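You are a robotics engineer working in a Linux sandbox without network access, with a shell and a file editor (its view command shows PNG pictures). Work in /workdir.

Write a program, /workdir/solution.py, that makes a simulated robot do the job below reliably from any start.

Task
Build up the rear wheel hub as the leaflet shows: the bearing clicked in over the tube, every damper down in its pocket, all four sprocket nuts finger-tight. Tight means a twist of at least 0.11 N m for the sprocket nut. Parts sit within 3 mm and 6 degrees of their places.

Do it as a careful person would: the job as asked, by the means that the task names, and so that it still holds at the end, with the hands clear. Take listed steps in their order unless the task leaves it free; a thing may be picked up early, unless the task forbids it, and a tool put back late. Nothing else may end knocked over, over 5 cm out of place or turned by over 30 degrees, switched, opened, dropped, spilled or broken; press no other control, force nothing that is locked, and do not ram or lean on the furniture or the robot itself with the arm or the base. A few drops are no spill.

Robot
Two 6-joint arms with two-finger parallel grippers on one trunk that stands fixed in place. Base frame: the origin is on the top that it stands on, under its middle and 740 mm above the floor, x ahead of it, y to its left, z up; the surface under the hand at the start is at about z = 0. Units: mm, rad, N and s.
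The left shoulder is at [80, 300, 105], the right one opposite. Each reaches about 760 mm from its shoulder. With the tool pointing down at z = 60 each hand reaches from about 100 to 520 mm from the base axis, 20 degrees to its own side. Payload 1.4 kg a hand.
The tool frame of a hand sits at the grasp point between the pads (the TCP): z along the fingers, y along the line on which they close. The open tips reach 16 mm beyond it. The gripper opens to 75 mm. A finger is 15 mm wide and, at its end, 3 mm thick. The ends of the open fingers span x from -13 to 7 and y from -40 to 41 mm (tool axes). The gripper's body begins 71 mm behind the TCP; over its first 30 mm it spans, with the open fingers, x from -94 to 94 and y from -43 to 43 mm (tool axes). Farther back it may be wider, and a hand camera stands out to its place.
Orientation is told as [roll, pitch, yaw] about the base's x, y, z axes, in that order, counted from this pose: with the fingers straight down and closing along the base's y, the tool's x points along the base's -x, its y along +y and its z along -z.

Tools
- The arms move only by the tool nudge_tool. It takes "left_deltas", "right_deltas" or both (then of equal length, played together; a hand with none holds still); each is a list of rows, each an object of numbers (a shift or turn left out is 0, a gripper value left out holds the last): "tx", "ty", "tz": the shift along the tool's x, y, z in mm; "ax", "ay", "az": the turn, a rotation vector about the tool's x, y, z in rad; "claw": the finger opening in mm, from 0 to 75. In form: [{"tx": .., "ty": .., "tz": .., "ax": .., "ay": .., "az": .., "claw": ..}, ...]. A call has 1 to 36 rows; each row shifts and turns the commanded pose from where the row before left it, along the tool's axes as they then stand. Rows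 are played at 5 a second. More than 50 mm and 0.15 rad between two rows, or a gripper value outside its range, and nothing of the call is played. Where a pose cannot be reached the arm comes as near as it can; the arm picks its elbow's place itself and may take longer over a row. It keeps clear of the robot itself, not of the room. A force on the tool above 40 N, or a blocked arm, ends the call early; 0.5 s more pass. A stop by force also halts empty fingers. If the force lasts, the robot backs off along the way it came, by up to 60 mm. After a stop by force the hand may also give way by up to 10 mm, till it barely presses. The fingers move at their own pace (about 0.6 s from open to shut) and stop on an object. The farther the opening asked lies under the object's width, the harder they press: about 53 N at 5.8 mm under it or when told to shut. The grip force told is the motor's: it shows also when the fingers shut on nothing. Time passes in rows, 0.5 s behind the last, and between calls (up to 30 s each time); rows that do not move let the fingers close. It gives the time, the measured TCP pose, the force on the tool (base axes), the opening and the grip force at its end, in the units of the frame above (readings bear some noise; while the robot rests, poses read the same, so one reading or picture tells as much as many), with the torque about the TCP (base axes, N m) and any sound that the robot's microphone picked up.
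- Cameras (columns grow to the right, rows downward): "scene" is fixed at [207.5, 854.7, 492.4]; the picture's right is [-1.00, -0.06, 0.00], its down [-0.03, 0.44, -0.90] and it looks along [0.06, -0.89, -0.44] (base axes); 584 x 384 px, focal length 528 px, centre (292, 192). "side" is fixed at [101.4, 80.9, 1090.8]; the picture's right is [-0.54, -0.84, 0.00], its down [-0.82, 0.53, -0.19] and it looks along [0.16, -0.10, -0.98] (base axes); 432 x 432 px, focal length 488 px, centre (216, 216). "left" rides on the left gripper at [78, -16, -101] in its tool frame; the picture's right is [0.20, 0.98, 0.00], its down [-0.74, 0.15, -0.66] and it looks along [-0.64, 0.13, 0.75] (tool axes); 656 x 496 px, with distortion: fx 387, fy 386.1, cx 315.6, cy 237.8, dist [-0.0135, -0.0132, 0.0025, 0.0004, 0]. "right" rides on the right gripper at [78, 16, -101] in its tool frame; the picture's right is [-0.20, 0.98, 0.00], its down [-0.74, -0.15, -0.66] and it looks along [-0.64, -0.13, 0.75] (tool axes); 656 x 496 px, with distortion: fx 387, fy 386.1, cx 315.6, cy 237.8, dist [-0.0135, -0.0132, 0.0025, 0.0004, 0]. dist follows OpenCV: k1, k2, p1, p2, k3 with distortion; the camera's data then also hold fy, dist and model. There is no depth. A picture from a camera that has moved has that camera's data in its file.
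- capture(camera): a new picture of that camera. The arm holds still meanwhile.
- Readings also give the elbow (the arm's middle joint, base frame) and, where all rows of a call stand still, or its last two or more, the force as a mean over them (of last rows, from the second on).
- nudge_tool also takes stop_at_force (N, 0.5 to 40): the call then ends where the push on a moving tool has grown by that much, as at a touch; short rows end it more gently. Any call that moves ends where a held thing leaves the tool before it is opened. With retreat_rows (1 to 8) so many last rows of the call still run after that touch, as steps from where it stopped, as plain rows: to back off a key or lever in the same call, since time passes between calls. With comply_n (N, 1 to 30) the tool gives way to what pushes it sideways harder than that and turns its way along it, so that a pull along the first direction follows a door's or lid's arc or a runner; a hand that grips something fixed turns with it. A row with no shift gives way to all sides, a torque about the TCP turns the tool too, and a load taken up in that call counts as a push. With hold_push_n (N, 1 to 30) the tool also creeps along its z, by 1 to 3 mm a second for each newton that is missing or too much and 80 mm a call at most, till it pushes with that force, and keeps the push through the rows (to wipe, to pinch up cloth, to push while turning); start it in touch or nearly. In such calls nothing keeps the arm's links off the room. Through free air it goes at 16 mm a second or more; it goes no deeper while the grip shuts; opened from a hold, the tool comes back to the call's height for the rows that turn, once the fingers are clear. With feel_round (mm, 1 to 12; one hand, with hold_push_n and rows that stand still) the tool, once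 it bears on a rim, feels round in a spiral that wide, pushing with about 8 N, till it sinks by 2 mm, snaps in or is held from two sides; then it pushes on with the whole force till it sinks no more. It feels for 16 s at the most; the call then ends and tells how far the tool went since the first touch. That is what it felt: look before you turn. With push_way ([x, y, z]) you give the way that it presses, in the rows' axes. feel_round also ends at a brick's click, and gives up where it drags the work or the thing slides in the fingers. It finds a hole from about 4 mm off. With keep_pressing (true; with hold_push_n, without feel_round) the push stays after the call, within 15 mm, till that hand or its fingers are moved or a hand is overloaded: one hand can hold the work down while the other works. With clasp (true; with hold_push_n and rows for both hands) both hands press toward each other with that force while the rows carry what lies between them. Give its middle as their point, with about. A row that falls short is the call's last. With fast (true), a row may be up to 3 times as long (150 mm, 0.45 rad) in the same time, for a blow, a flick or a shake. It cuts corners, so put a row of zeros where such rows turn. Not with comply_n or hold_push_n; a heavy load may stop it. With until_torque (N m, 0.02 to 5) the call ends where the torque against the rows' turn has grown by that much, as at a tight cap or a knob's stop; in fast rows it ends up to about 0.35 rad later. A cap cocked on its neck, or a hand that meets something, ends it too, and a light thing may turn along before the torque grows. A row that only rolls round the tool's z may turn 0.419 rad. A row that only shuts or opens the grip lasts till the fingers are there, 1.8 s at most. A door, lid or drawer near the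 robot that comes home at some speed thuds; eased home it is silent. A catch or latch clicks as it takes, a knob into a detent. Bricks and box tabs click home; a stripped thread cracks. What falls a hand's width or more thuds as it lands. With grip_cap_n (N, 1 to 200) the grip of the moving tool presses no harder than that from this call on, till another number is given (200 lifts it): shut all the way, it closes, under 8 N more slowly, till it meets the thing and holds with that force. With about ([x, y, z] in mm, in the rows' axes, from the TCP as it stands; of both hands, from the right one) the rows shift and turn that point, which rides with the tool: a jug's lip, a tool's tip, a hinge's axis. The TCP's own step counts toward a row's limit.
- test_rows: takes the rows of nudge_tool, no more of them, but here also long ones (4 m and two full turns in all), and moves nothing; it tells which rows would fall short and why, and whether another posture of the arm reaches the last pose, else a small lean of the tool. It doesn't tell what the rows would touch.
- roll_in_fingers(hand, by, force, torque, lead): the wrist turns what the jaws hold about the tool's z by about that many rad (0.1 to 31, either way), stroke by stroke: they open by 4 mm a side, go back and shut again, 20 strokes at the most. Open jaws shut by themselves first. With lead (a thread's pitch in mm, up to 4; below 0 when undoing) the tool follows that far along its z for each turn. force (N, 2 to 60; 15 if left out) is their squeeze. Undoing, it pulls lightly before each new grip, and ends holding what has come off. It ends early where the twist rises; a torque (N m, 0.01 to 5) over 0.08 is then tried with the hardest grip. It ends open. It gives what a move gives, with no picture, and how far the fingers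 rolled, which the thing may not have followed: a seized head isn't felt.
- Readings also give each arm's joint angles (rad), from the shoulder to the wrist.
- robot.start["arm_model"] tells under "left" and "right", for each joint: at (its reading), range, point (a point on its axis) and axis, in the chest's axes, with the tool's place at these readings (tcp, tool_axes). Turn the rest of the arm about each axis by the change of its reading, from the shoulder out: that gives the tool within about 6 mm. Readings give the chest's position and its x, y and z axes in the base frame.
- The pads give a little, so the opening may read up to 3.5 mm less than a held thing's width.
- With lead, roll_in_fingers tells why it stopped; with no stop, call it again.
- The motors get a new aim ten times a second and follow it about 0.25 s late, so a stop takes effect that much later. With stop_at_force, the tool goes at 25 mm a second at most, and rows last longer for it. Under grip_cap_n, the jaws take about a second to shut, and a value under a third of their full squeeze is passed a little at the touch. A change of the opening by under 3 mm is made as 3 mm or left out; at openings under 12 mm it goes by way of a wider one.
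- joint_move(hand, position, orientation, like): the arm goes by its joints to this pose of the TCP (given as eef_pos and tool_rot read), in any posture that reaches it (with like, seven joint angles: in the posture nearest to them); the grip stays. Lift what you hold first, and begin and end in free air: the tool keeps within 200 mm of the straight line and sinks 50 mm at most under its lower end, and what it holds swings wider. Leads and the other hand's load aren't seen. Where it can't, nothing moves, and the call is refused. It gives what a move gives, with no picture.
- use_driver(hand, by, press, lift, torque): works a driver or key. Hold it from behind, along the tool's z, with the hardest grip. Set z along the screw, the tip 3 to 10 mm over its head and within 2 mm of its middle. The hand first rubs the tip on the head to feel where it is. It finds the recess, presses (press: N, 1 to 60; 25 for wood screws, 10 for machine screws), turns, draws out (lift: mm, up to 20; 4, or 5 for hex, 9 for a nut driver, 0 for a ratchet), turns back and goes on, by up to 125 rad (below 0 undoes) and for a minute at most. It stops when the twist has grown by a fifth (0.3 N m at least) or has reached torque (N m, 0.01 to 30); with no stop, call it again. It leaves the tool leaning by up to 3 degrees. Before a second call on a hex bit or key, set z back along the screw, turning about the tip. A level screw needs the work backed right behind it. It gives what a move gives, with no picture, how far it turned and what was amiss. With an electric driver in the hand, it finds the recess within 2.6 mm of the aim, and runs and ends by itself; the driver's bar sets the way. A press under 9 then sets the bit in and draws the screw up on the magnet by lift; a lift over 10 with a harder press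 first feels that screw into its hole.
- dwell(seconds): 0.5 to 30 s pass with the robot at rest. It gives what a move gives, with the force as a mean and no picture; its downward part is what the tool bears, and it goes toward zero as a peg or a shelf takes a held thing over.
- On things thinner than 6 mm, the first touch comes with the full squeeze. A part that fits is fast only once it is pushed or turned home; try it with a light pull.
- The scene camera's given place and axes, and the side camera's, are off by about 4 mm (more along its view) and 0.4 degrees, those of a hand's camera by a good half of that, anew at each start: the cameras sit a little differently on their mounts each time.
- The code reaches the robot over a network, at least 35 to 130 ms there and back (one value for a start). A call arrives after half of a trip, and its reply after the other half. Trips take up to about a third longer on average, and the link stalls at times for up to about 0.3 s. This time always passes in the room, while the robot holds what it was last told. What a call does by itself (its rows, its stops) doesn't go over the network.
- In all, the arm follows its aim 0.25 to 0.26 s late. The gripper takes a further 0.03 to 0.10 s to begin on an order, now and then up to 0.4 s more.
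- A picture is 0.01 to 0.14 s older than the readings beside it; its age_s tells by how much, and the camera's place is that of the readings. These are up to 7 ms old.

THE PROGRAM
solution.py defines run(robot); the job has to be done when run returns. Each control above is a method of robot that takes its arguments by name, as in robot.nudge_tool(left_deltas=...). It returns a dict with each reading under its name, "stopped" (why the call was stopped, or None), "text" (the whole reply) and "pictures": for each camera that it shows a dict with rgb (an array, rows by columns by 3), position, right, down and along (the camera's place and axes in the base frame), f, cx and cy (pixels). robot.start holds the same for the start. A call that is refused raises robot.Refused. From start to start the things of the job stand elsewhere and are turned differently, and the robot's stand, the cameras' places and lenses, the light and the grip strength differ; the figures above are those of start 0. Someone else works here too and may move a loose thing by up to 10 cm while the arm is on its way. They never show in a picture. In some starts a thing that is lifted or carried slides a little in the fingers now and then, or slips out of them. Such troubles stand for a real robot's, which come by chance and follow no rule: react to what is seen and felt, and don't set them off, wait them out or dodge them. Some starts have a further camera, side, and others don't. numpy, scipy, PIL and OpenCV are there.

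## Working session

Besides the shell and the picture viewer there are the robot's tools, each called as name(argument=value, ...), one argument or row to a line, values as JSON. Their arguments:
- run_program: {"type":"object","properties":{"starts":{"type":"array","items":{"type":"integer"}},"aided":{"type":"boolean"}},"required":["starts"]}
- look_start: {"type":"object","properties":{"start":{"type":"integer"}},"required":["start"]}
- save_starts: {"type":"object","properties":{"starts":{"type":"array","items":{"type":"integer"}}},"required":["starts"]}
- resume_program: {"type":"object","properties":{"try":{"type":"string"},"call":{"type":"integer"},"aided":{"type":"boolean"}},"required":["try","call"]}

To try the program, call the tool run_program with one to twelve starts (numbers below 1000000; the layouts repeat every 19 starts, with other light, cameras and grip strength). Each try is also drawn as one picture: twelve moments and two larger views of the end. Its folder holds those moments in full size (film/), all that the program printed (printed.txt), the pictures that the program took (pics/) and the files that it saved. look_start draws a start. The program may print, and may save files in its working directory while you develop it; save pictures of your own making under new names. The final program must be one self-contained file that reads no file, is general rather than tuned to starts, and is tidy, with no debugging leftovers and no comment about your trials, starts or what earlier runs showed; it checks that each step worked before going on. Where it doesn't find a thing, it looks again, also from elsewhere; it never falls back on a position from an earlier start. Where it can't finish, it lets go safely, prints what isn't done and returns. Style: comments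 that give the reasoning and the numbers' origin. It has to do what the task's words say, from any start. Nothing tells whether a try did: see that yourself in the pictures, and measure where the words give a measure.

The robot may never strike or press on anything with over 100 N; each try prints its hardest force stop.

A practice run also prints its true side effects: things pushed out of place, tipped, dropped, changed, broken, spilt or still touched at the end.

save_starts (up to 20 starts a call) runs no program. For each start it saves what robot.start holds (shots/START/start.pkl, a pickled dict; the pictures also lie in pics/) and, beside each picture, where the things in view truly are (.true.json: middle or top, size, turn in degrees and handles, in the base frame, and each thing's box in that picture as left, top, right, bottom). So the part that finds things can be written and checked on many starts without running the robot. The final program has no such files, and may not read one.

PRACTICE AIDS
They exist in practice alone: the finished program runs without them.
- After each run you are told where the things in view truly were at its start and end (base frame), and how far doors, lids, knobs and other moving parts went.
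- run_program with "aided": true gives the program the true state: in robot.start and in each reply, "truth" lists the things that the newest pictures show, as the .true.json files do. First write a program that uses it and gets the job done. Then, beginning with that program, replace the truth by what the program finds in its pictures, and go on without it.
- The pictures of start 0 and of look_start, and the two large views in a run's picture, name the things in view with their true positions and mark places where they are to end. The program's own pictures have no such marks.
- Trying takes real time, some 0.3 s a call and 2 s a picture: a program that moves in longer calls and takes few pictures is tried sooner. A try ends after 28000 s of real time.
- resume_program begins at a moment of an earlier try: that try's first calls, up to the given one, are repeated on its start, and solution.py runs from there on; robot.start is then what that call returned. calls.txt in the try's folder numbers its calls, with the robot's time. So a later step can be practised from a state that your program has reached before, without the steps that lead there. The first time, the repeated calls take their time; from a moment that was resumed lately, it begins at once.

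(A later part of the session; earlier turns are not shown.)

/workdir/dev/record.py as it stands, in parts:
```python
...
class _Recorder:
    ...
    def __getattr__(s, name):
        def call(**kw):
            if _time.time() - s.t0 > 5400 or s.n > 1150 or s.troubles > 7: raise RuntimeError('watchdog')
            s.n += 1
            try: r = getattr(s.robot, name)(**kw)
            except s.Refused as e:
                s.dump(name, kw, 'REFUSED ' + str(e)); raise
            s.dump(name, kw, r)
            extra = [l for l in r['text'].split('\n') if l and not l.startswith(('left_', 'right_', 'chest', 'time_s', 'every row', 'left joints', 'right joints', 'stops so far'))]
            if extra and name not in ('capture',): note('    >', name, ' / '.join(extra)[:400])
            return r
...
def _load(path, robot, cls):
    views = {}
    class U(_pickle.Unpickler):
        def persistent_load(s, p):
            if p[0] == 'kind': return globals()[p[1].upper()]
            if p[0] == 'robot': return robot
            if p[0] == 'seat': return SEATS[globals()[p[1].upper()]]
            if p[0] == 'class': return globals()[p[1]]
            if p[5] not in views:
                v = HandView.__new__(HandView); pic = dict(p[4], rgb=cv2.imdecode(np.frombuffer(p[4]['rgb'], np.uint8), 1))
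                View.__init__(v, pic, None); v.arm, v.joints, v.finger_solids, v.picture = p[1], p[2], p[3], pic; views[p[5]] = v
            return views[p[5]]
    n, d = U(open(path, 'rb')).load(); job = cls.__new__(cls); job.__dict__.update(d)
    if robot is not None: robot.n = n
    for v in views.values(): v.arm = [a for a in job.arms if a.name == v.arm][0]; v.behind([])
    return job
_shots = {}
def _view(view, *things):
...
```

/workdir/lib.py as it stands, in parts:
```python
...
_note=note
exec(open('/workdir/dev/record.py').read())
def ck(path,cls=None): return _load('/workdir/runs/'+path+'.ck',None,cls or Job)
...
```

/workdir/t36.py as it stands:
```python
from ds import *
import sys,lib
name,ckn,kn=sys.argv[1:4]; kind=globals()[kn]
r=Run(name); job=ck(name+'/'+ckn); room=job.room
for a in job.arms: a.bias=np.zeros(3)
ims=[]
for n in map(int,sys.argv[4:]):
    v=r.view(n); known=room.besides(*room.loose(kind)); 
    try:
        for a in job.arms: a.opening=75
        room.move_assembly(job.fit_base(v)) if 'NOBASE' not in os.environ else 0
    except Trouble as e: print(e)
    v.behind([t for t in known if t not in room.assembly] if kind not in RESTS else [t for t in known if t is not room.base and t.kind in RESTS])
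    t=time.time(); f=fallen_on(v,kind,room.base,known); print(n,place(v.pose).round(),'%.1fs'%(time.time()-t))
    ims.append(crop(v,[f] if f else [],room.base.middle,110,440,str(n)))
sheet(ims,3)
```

View /workdir/v/a.png

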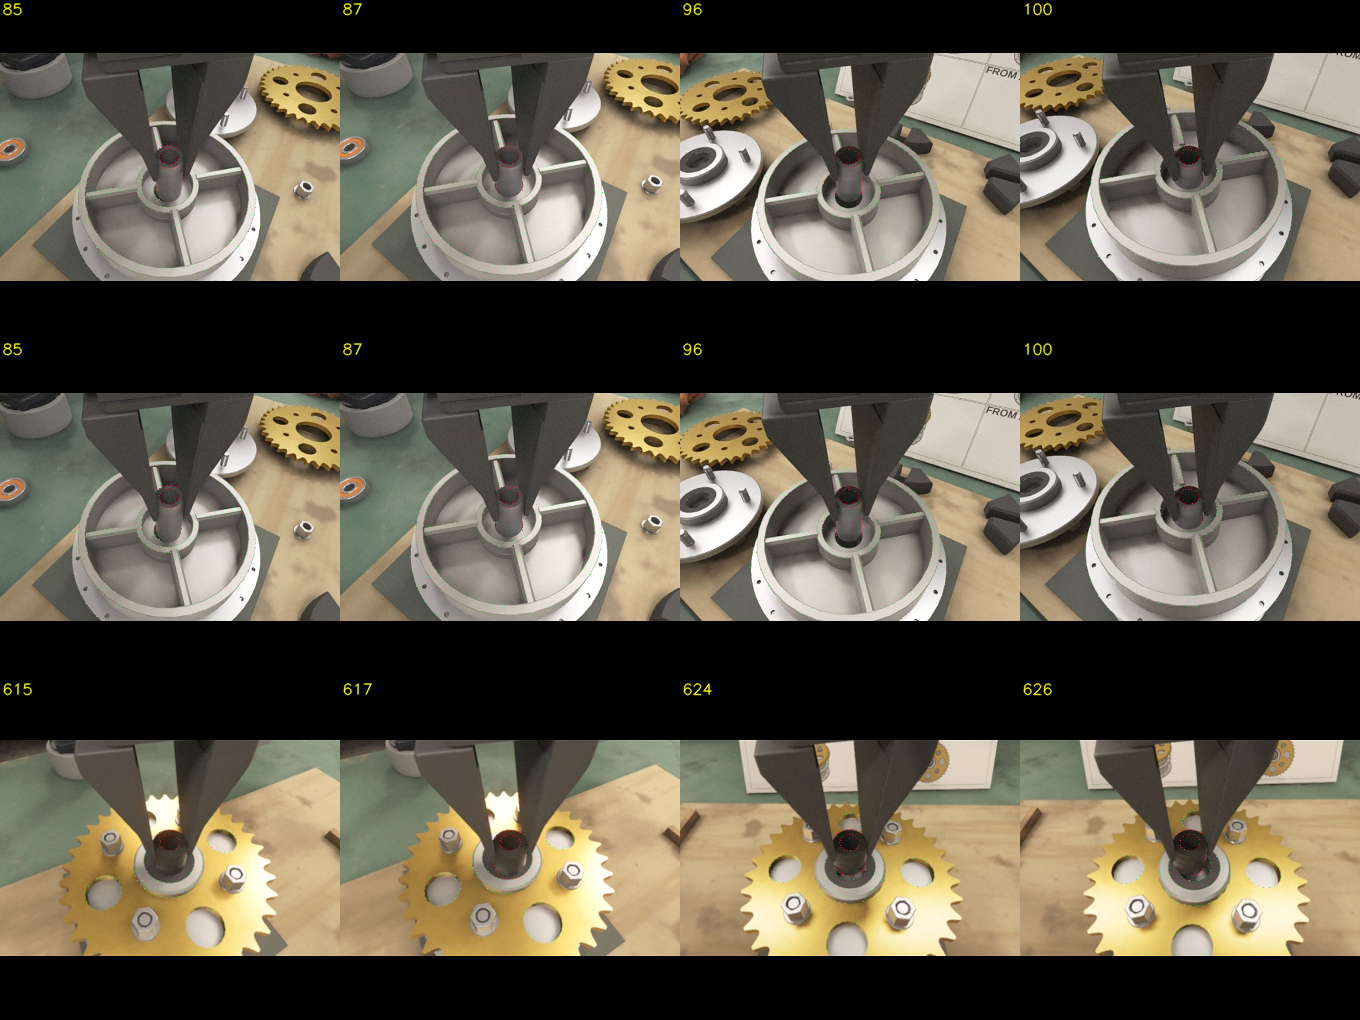

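```bash
cd /workdir && python3 - <<'E'
s=open('dev/record.py').read()
s=s.replace("    if robot is not None: robot.n = n\n","    if robot is not None: robot.n = n\n    for a in job.arms: a.__dict__.setdefault('bias', np.zeros(3))\n    job.planner.__dict__.setdefault('daring', 0.0)\n")
s=s.replace("s.troubles > 7","s.troubles > 14").replace("s.n > 1150","s.n > 1400").replace("> 5400","> 6000")
open('dev/record.py','w').write(s)
E
rm -f v/a.png v/b.png; (NOBASE=1 timeout 280 python3 t36.py 038_start82 left6 SPROCKET 286 292 297 300 321 315 && cp v/a.png v/b.png); timeout 290 python3 t36.py 038_start94 left2 NUT 689 694 699;  python3 - <<'E'
import cv2,numpy as np
a=cv2.imread('/workdir/v/b.png'); b=cv2.imread('/workdir/v/a.png'); cv2.imwrite('/workdir/v/a.png',np.vstack([a,b])); print(a.shape)
E
```

```text
   fallen sprocket (array([301., 101., 117.]), 18, 70, np.float64(0.59), 0.38)
286 [137. 162. 236.] 3.4s
   fallen sprocket (array([305.,  29., 110.]), 19, 30, np.float64(0.65), 0.56)
292 [382. 204. 234.] 3.3s
   fallen sprocket (array([280.,  98.,  92.]), 23, 199, np.float64(0.88), 0.87)
297 [124.  39. 215.] 2.1s
   fallen sprocket (array([296.,  67., 119.]), 20, 53, np.float64(0.65), 0.43)
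300 [ 253. -123.  238.] 4.2s
   fallen sprocket (array([299.,  10., 114.]), 17, 75, np.float64(0.55), 0.34)
321 [358.  67. 288.] 6.8s
   fallen sprocket (array([342.,  36., 100.]), 6, 30, np.float64(0.7), 0.4)
315 [187. 202. 224.] 3.5s
  base wheel 0.0 0 [-0.02  0.03 -0.    0.    0.    1.23]
view <lib.HandView object at 0x7fdec2d48050> <lib.Thing object at 0x7fdec59259c0>
   fallen nut (array([381., 106., 101.]), 94, 21, np.float64(0.54), 0.34)
689 [364. 224. 237.] 1.7s
  base wheel 0.97 38 [ 0.01 -0.   -0.06  1.26 -1.69 -0.23]
view <lib.HandView object at 0x7fdec5ba3360> <lib.Thing object at 0x7fdede965310>
   fallen nut (array([329.,  43.,  99.]), 91, 18, np.float64(0.69), 0.5)
694 [ 437. -117.  232.] 2.8s
  base wheel 0.86 131 [-0.13 -0.    0.4   1.77 -1.25  1.07]
view <lib.HandView object at 0x7fdec5ba3490> <lib.Thing object at 0x7fdec5910200>
   fallen nut (array([376.,  83., 100.]), 100, 16, np.float64(0.92), 0.73)
699 [194. 245. 202.] 3.8s
(880, 1320, 3)
```

View /workdir/v/a.png

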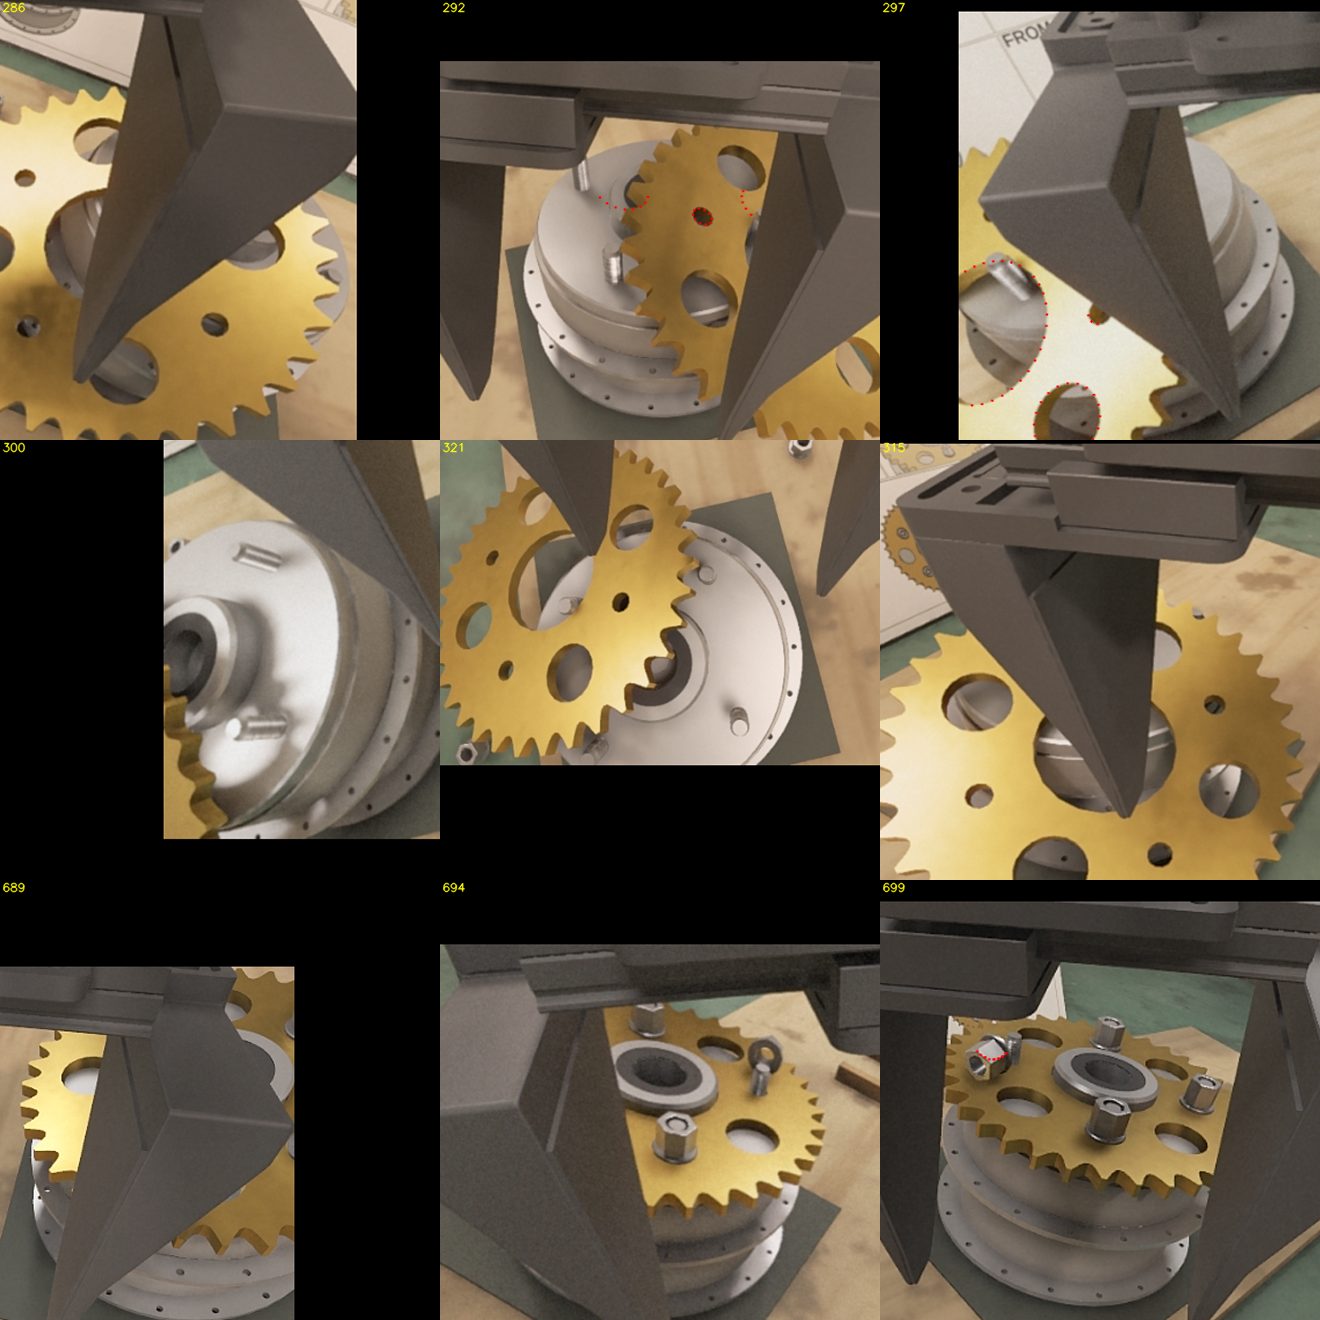

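```bash
cd /workdir && ls && wc -l src/*.py && cat src/55_parts.py
```

```text
ba1.py
ba2.py
ba3.py
base0.py
base1.py
build.py
cl.py
collect.py
cr.py
dev
ds.py
ed.py
ef.py
em.py
em2.py
exp_cal.py
fg.py
fg2.py
fg3.py
last.sh
lg.sh
lib.py
lint.py
mont.py
ov.py
pics
runs
sh1.py
sh2.py
shots
solution.py
src
src_035
src_036
src_038
src_old
start0
sv.py
t1.py
t10.py
t11.py
t12.py
t13.py
t14.py
t15.py
t16.py
t17.py
t18.py
t19.py
t2.py
t20.py
t21.py
t22.py
t23.py
t24.py
t25.py
t26.py
t27.py
t28.py
t29.py
t3.py
t30.py
t31.py
t32.py
t33.py
t34.py
t35.py
t36.py
t4.py
t5.py
t6.py
t7.py
t8.py
t9.py
tr.py
v
   149 src/10_frames.py
   366 src/20_vision.py
   200 src/30_things.py
   272 src/40_arm.py
   178 src/50_landmarks.py
   294 src/55_parts.py
    91 src/60_room.py
   267 src/65_plans.py
   287 src/70_hands.py
   477 src/80_job.py
  2581 total
# ---------------------------------------------------------------- finding the small parts

# How each kind can rest on a flat top: (turn from upright, yaws that look different in degrees).
ALL_ROUND, HALF_ROUND = range(0, 360, 15), range(0, 180, 15)
ON_SIDE, ON_HEAD = turn(Y, 90 * DEG), turn(X, np.pi)
NUT_ON_SIDE = turn(Y, 100 * DEG)  # on its flange and its upper edge, rolled any way
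RESTS = {
    TUBE: [(np.eye(4), [0]), (ON_SIDE, HALF_ROUND)],
    COLLAR: [(np.eye(4), [0]), (ON_SIDE, HALF_ROUND)],
    BEARING: [(np.eye(4), [0]), (ON_SIDE, HALF_ROUND)],
    NUT: [(np.eye(4), [0, 15, 30, 45]), (ON_HEAD, [0, 30])]
    + [(NUT_ON_SIDE @ turn(Z, roll * DEG), ALL_ROUND) for roll in (0, 20, 40)],
    DAMPER: [(np.eye(4), ALL_ROUND), (ON_HEAD, ALL_ROUND), (ON_SIDE, ALL_ROUND), (inverse(ON_SIDE), ALL_ROUND)],
}
LEAST_EDGE = {TUBE: 10, COLLAR: 12, BEARING: 20, NUT: 5, DAMPER: 18}  # mm; about a third of what a clear view gives


def set_on(kind, attitude, x, y, level):
    """The pose of a thing turned so, with its middle over (x, y) and its lowest point on the level."""
    middle = apply(attitude, kind.middle)
    return shift(x - middle[0], y - middle[1], level - apply(attitude, kind.points)[:, 2].min()) @ attitude


def over_board(board, point):
    """How far the point lies inside the board's nearest edge, and the way out over that edge."""
    local = apply(inverse(board.pose), point)[:2]
    axis = np.argmin(BOARD_HALF - np.abs(local))
    return (BOARD_HALF - np.abs(local))[axis], board.pose[:3, axis] * np.sign(local[axis])


def on_levels(kind, pose, view, board):
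    """Where on its line of sight a thing that lies flat can rest: on the board, or on the table beside it."""
    ray, lowest = apply(pose, kind.middle) - place(view.pose), apply(pose, kind.points)[:, 2].min()
    above, beside = (shift(*ray * (level - lowest) / ray[2]) @ pose for level in (BOARD_TOP, 0.0))
    # Where the board's edge runs is known to 3 mm, and the guess may be turned a little.
    borne, clear = beyond_board(board, apply(above, kind.middle)) < 3, beyond_board(board, apply(beside, kind.points)).min() > -6
    return [there for there, can in ((above, borne), (beside, clear)) if can]


def guesses_at(kind, view, pixel, board, rare):
    """The poses that a thing may have whose middle shows at this pixel: (pose, whether it rests flat)."""
    inside, outward = over_board(board, view.on_level(pixel, 15)[0])
    rests = RESTS[kind][:1] if kind in (BEARING, DAMPER) and not rare else RESTS[kind]
    guesses = [(turn(Z, yaw * DEG) @ rest, BOARD_TOP * (inside > 0), True) for rest, yaws in rests for yaw in yaws]
    if kind in (BEARING, DAMPER) and -32 < inside < 6:
        leans = [turn(np.cross(Z, outward), lean * DEG) for lean in (18, 34, 50)]
        guesses += [(lean @ turn(Z, yaw * DEG), 0.0, False) for lean in leans for yaw in RESTS[kind][0][1]]
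    for attitude, level, flat in guesses:
        height = apply(set_on(kind, attitude, 0, 0, level), kind.middle)[2]
        yield set_on(kind, attitude, *view.on_level(pixel, height)[0, :2], level), flat


def evidence(shape, pose, view):
    """How much edge a pose explains: pixels of it that show, less pixels that are missing. Also the mean contrast."""
    edges = carried(pose, view.edges_of(shape, pose))
    edges = edges[~view.on_seams(edges)]
    if len(edges) < 8:
        return 0.0, 0.0
    pixels, normals, polar = view.trace(edges)
    slope = view.contrast(pixels[:, None] + normals[:, None] * np.array([-2.0, 0.0, 2.0])[:, None], normals, polar)
    # A soft slope, as of a shadow or a stain, is no edge.
    sharp = np.maximum(slope[:, 1] - 0.8 * np.minimum(slope[:, 0], slope[:, 2]), 0)
    shown = sharp / (sharp + 1.2 * view.faint)
    apart = np.linalg.norm(pixels[:, None] - pixels, axis=2)
    lengths = 8 / np.maximum(1 - apart / 8, 0).sum(1)
    score = float(lengths @ (shown - edges[:, 9]))
    return score, score / lengths.sum() + PLAIN


def tones_of(kind, pose, view):
    """The colours on a thing, and those around it."""
    eye = apply(inverse(pose), place(view.pose))
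    across = unit(np.cross(kind.middle - eye, [0.3, 0.2, 1]))
    steps = np.linspace(-1, 1, 15) * (kind.radius + 9)
    grid = kind.middle + steps[:, None, None] * across + steps[:, None] * unit(np.cross(across, kind.middle - eye))
    grid = grid.reshape(-1, 3)
    colours = view.sample(view.tone, view.pixels(apply(pose, grid))[None])[0]
    shown = view.shows(apply(pose, grid))
    on, near = (covers(kind.bulk, eye, grid, grown, True) for grown in (-1.0, 4.0))
    return colours[on & shown], colours[~near & shown]


def looks_like(kind, pose, view):
    on, around = tones_of(kind, pose, view)
    if len(on) < 4 or len(around) < 10:
        return False
    brightness = on.mean(1) / np.percentile(around.mean(1), 60)
    orange = (on[:, 0] > 1.2 * on[:, 1]) & (on[:, 1] > 1.15 * on[:, 2])
    if kind.shape.dark:
        return np.percentile(brightness, 75) < 0.92 and orange.mean() < 0.05
    return orange.mean() > 0.08 if kind is BEARING else orange.mean() < 0.05 and np.percentile(brightness, 90) > 0.7


def likeliest(shape, guesses, view, spread, expected=None):
    """The fit that explains the most edge, of those that start from these poses. It also gets that score and contrast."""
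    fits = [Fit(shape, guess, [view], spread, (4, 3, 2, 2), prior) for guess, prior in zip(guesses, expected or guesses)]
    for fit in fits:
        fit.score, fit.contrast = evidence(shape, fit.pose, view)
    return max(fits, key=lambda fit: fit.score)


def propped(kind, pose, board):
    """A part that leans has its foot on the table and its underside on the board's edge, which is known to 1.5 mm.

    Returns the function that tells a pose's misfits in that, or None if the part is nowhere near such a pose.
    """
    rim = apply(board.pose, BOARD_RIM[:, :3])
    rim = rim[np.argsort(np.linalg.norm(rim - apply(pose, kind.middle), axis=1))[:60]]

    def misfits(pose):
        local = apply(inverse(pose), rim)
        return np.array([apply(pose, kind.points)[:, 2].min() / 0.7, min(solid.distance(local).min() for solid in kind.bulk) / 1.5])

    return misfits if np.abs(misfits(pose)).max() < 25 else None


class Sighting(Thing):
    """A guess, fitted to some views and weighed. The first view is the one in which it was spotted."""

    def __init__(self, kind, pose, flat, views, board):
        spread, ties = ([0.01, 0.01, 0.2, 10, 10, 0.7], None) if flat else ([0.2, 0.2, 0.2, 10, 10, 8], propped(kind, pose, board))
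        roll = np.r_[0.3 * (kind is NUT) * pose[:3, 2], 0, 0, 0]
        spread = np.diag(np.square(spread)) + np.outer(roll, roll)
        super().__init__(kind, Fit(kind.shape, pose, views, spread, (4, 3, 2, 2), ties=ties).pose, flat)
        self.witnesses = len(views)
        # The calibration leaves the views up to a millimetre at odds.
        poses = [Fit(kind.shape, self.pose, [view], [0.005] * 3 + [0.5] * 3, (2,)).pose if views[1:] else self.pose for view in views]
        scores, contrasts = zip(*(evidence(kind.shape, pose, view) for pose, view in zip(poses, views)))
        self.score, self.contrast = np.mean(scores), np.mean([contrast for contrast in contrasts if contrast] or [0])
        # The score counts pixels; as millimetres of edge it can be held against the part's size.
        scale = np.mean([view.scale(self.middle) for view in views])
        self.sure = self.contrast > 0.55 and self.score > LEAST_EDGE[kind] * scale and looks_like(kind, self.pose, views[0])


def clear_views(views, point, radius):
    """The views that show all around a point, the nearest and steepest first."""
    ring = np.vstack([point + ring_points(radius, 0, 8), point])
    clear = [view for view in views if view.shows(ring).all()]
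    return sorted(clear, key=lambda view: np.linalg.norm(place(view.pose) - point) ** 2 / (view.pose[2, 3] - point[2]))


def polished(guesses, views, board):
    """The best sighting from these and from small turns of them, which get a fit out of a false hold; or None."""
    sightings = []
    for part in guesses:
        kind, coarse, outward = part.kind, [view.coarse(part) for view in views], over_board(board, part.middle)[1]
        yaws = [yaw * Z for yaw in (-8, 8) if kind is DAMPER or abs(part.pose[2, 2]) < 0.5]
        rolls = [roll * part.pose[:3, 2] for roll in (-20, 20) if kind is NUT]
        leans = [lean * np.cross(Z, outward) for lean in (-16, -8, 8, 16) if not part.flat]
        for turning in [0 * Z] + yaws + rolls + leans:
            pose = about(part.middle, turn(turning * DEG)) @ part.pose
            pose = slid(kind.shape, pose, coarse[0], max(5, round(5 * coarse[0].scale(part.middle))))[1]
            for there in on_levels(kind, pose, views[0], board) if part.flat else [pose]:
                sightings.append(Sighting(kind, Sighting(kind, there, part.flat, coarse, board).pose, part.flat, views, board))
    return max(sightings, key=lambda one: one.score, default=None)


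def sightings_at(view, point, kinds, board, rare):
    """The likeliest few of all that may lie near the line of sight to a point."""
    sightings = []
    for kind in kinds:
        coarse = view.coarse(Thing(kind, shift(*point - kind.middle)))
        reach = {DAMPER: 22, TUBE: 18, BEARING: 12}.get(kind, 8) * coarse.scale(point)
        slides = []
        for pose, flat in guesses_at(kind, coarse, coarse.pixels(point), board, rare):
            pose = slid(kind.shape, pose, coarse, reach, max(1.5, reach / 12))[1]
            for there in on_levels(kind, pose, coarse, board) if flat else [pose]:
                there = slid(kind.shape, there, coarse, 2, 1)[1]
                slides.append((evidence(kind.shape, there, coarse)[0], there, flat))
        slides.sort(key=lambda slide: -slide[0])
        sightings += [Sighting(kind, pose, flat, [coarse], board) for _, pose, flat in slides[:6]]
    return sorted((one for one in sightings if looks_like(one.kind, one.pose, view)), key=lambda one: -one.score)[:5]


def overlap(thing, other):
    points = [np.vstack([apply(one.pose, one.kind.points), one.middle]) for one in (thing, other)]
    return any(solid.distance(apply(inverse(one.pose), inner)).min() < -2.0
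               for one, inner in zip((other, thing), points) for solid in one.kind.bulk)


def part_at(view, point, kinds, board, others, known, rare):
    """The likeliest part near the line of sight to a point, or None. Other views have their say where they show the place."""

    def guesses_in(view, point):
        return [one for one in sightings_at(view, point, kinds, board, rare)
                if not any(overlap(one, thing) for thing in known if thing.kind not in (BOARD, MAT))]

    guesses = guesses_in(view, point)
    if not guesses or guesses[0].contrast < 0.45:
        return None
    views = [view] + clear_views([other for other in others if other is not view], guesses[0].middle, 14)[:2]
    sightings = [Sighting(one.kind, one.pose, one.flat, views, board) for one in guesses]
    for again in views[:0:-1]:
        best = max(sightings, key=lambda one: one.score)
        if not 0.45 < best.contrast < 0.7:
            break
        sightings += [Sighting(one.kind, one.pose, one.flat, views, board) for one in guesses_in(again, best.middle)]
    best = max(sightings, key=lambda one: one.score)
    if 0.48 < best.contrast < 0.7:
        best = max(best, polished([best], views, board) or best, key=lambda one: one.score)
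    note("   at", point, len(views), len(sightings), best.kind.name, int(tilt_of(best.pose) / DEG), best.middle.round(), int(best.score), round(best.contrast, 2), best.sure)
    return best if best.sure else None


def odd_spots(view, board, mat):
    """Where the picture stands out from the board, the mat or the table: (how much, point, how much darker)."""
    colours, shown = from_above(view, BOARD_TOP)
    points, logs = map_points(BOARD_TOP), np.log(np.maximum(colours, 0.1))
    parts = np.stack([logs.mean(2), 3 * (logs[..., 0] - logs[..., 1]), 3 * (logs[..., 1] - logs[..., 2])], -1).astype(np.float32)
    off_board = beyond_board(board, points)
    off_mat = np.abs(apply(inverse(mat.pose), points)[..., :2]).max(-1) - MAT_HALF
    odd = np.zeros_like(parts)
    for ground in ((off_board < -1.5) & (off_mat > 3), off_mat < -3, (off_board > 1.5) & (off_board < 170)):
        weight = ground & shown
        if weight.sum() > 200:
            usual = np.median(parts[weight], axis=0)
            plain = (weight & (np.linalg.norm(parts - usual, axis=2) < 0.3)).astype(np.float32)[..., None]
            smooth = cv2.blur(parts * plain, (31, 31)) + 0.02 * usual
            odd[weight] = (parts - smooth / (cv2.blur(plain, (31, 31))[..., None] + 0.02))[weight]
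    size = cv2.GaussianBlur(np.linalg.norm(odd, axis=2), (0, 0), 2.0)
    darkness = cv2.GaussianBlur(-odd[..., 0], (0, 0), 2.0)
    # No part fills two fifths of a square of 100 mm; cloth and the table's edge do.
    crowded = cv2.blur((size > 0.2).astype(np.float32), (51, 51)) > 0.4 * cv2.blur(shown.astype(np.float32), (51, 51))
    return [(size[cell], points[cell], darkness[cell]) for cell in map(tuple, peaks_of(size, 9, 0.2)) if not crowded[cell]]


def find_parts(fresh, views, board, mat, known, missing, rare=False):
    """Tries the odd spots of the fresh views, the plainest first, until a part for each of the missing kinds is found.

    A faint sighting may be a shadow or a corner of something else, so it counts only after all the clear ones.
    """
    missing, found, faint, spots, tried = list(missing), [], [], [], []

    def accept(part):
        if part.kind in missing and not any(overlap(part, other) for other in found):
            found.append(part)
            missing.remove(part.kind)

    for view in fresh:
        for size, point, darkness in odd_spots(view.behind(known), board, mat):
            room = view.shows(point + ring_points(28, 0, 8)).mean()
            spots.append((min(size, 0.6) * room ** 2 / np.linalg.norm(place(view.pose) - point), view, point, darkness))
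    for _, view, point, darkness in sorted(spots, key=lambda spot: -spot[0]):
        kinds = [kind for kind in RESTS if kind in missing and (darkness > 0.2 or not kind.shape.dark)]
        if not kinds or sum(np.linalg.norm(point - other) < 18 for other in tried) > 1:
            continue
        foot = view.on_level(view.pixels(point), BOARD_TOP if beyond_board(board, point) < 0 else 4.0)
        if view.behind(known + found + [part for part in faint if part.witnesses > 2]).shows(foot, 3.0)[0]:
            tried.append(point)
            part = part_at(view, point, kinds, board, [other.behind(known + found) for other in views], known + found, rare)
            if part and part.contrast > 0.66 and part.score * part.witnesses > 36:
                accept(part)
            elif part:
                faint.append(part)
    for part in sorted(faint, key=lambda part: -(part.contrast - 0.5) * np.sqrt(part.witnesses * part.score)):
        accept(part)
    return found


# The levels in a base's frame on which a dropped part may come to rest.
DECKS = {HUB: [HUB_HEIGHT, POCKET_FLOOR], CARRIER: [CARRIER_DISC, CARRIER_BOSS], WHEEL: [SPROCKET_TOP, CARRIER_DISC]}


def attitudes_of(kind):
    """How a part may rest on the assembly: (turn from upright, whether it is aslant)."""
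    rests = RESTS.get(kind, [(np.eye(4), np.arange(0, 90, 9))])
    slants = {NUT: [], COLLAR: [], TUBE: [], BEARING: [20, 40], DAMPER: [18]}.get(kind, [7, 14, 22])
    yield from ((turn(Z, yaw * DEG) @ rest, False) for rest, yaws in rests for yaw in yaws)
    for slant in slants:
        for axis in ring_points(1, 0, min(slant // 2 + 3, 6 if kind in RESTS else 12)):
            yield from ((turn(axis, slant * DEG) @ turn(Z, yaw * DEG), True) for yaw in rests[0][1])


def fallen_on(view, kind, base, known):
    """A part that has dropped on the assembly, or None. The ground is too busy there for odd spots, so all places are tried."""
    reach, slides = max(1.2 * kind.radius, 12) if kind in RESTS else 45, []
    coarse = view.coarse(Thing(kind, base.pose))
    steps = np.arange(-3, 4) * 2 * reach if kind in RESTS else [-30, 30]
    spots = apply(base.pose, [[x, y, z] for x in steps for y in steps if np.hypot(x, y) < 75 for z in DECKS[base.kind]])
    for attitude, aslant in attitudes_of(kind):
        for x, y, z in spots:
            pose = set_on(kind, attitude, x, y, z)
            # Aslant, its low side hangs over an edge.
            pose = shift(z=aslant * 0.5 * (z + kind.height / 2 - apply(pose, kind.middle)[2])) @ pose
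            slides.append(slid(kind.shape, pose, coarse, reach * coarse.scale(place(pose)), 1.5))
    fits = []
    for _, pose in sorted(slides, key=lambda slide: -slide[0]):
        if len(fits) < 40 and not any(np.linalg.norm(apply(pose, kind.middle) - thing.middle) < 12 for thing in known if thing.kind in RESTS):
            fits.append(Fit(kind.shape, pose, [coarse], [0.1, 0.1, 0.2, 10, 10, 5], (6, 4, 3, 2)).pose)
    best = likeliest(kind.shape, fits, view, [0.1, 0.1, 0.2, 10, 10, 3]) if fits else None
    note("   fallen", kind.name, best and (apply(best.pose, kind.middle).round(), int(tilt_of(best.pose) / DEG), round(best.score), round(best.contrast, 2), round(best.share, 2)))
    if best and best.contrast > 0.6 and best.share > 0.55:
        return Thing(kind, best.pose, False)
    return None
```

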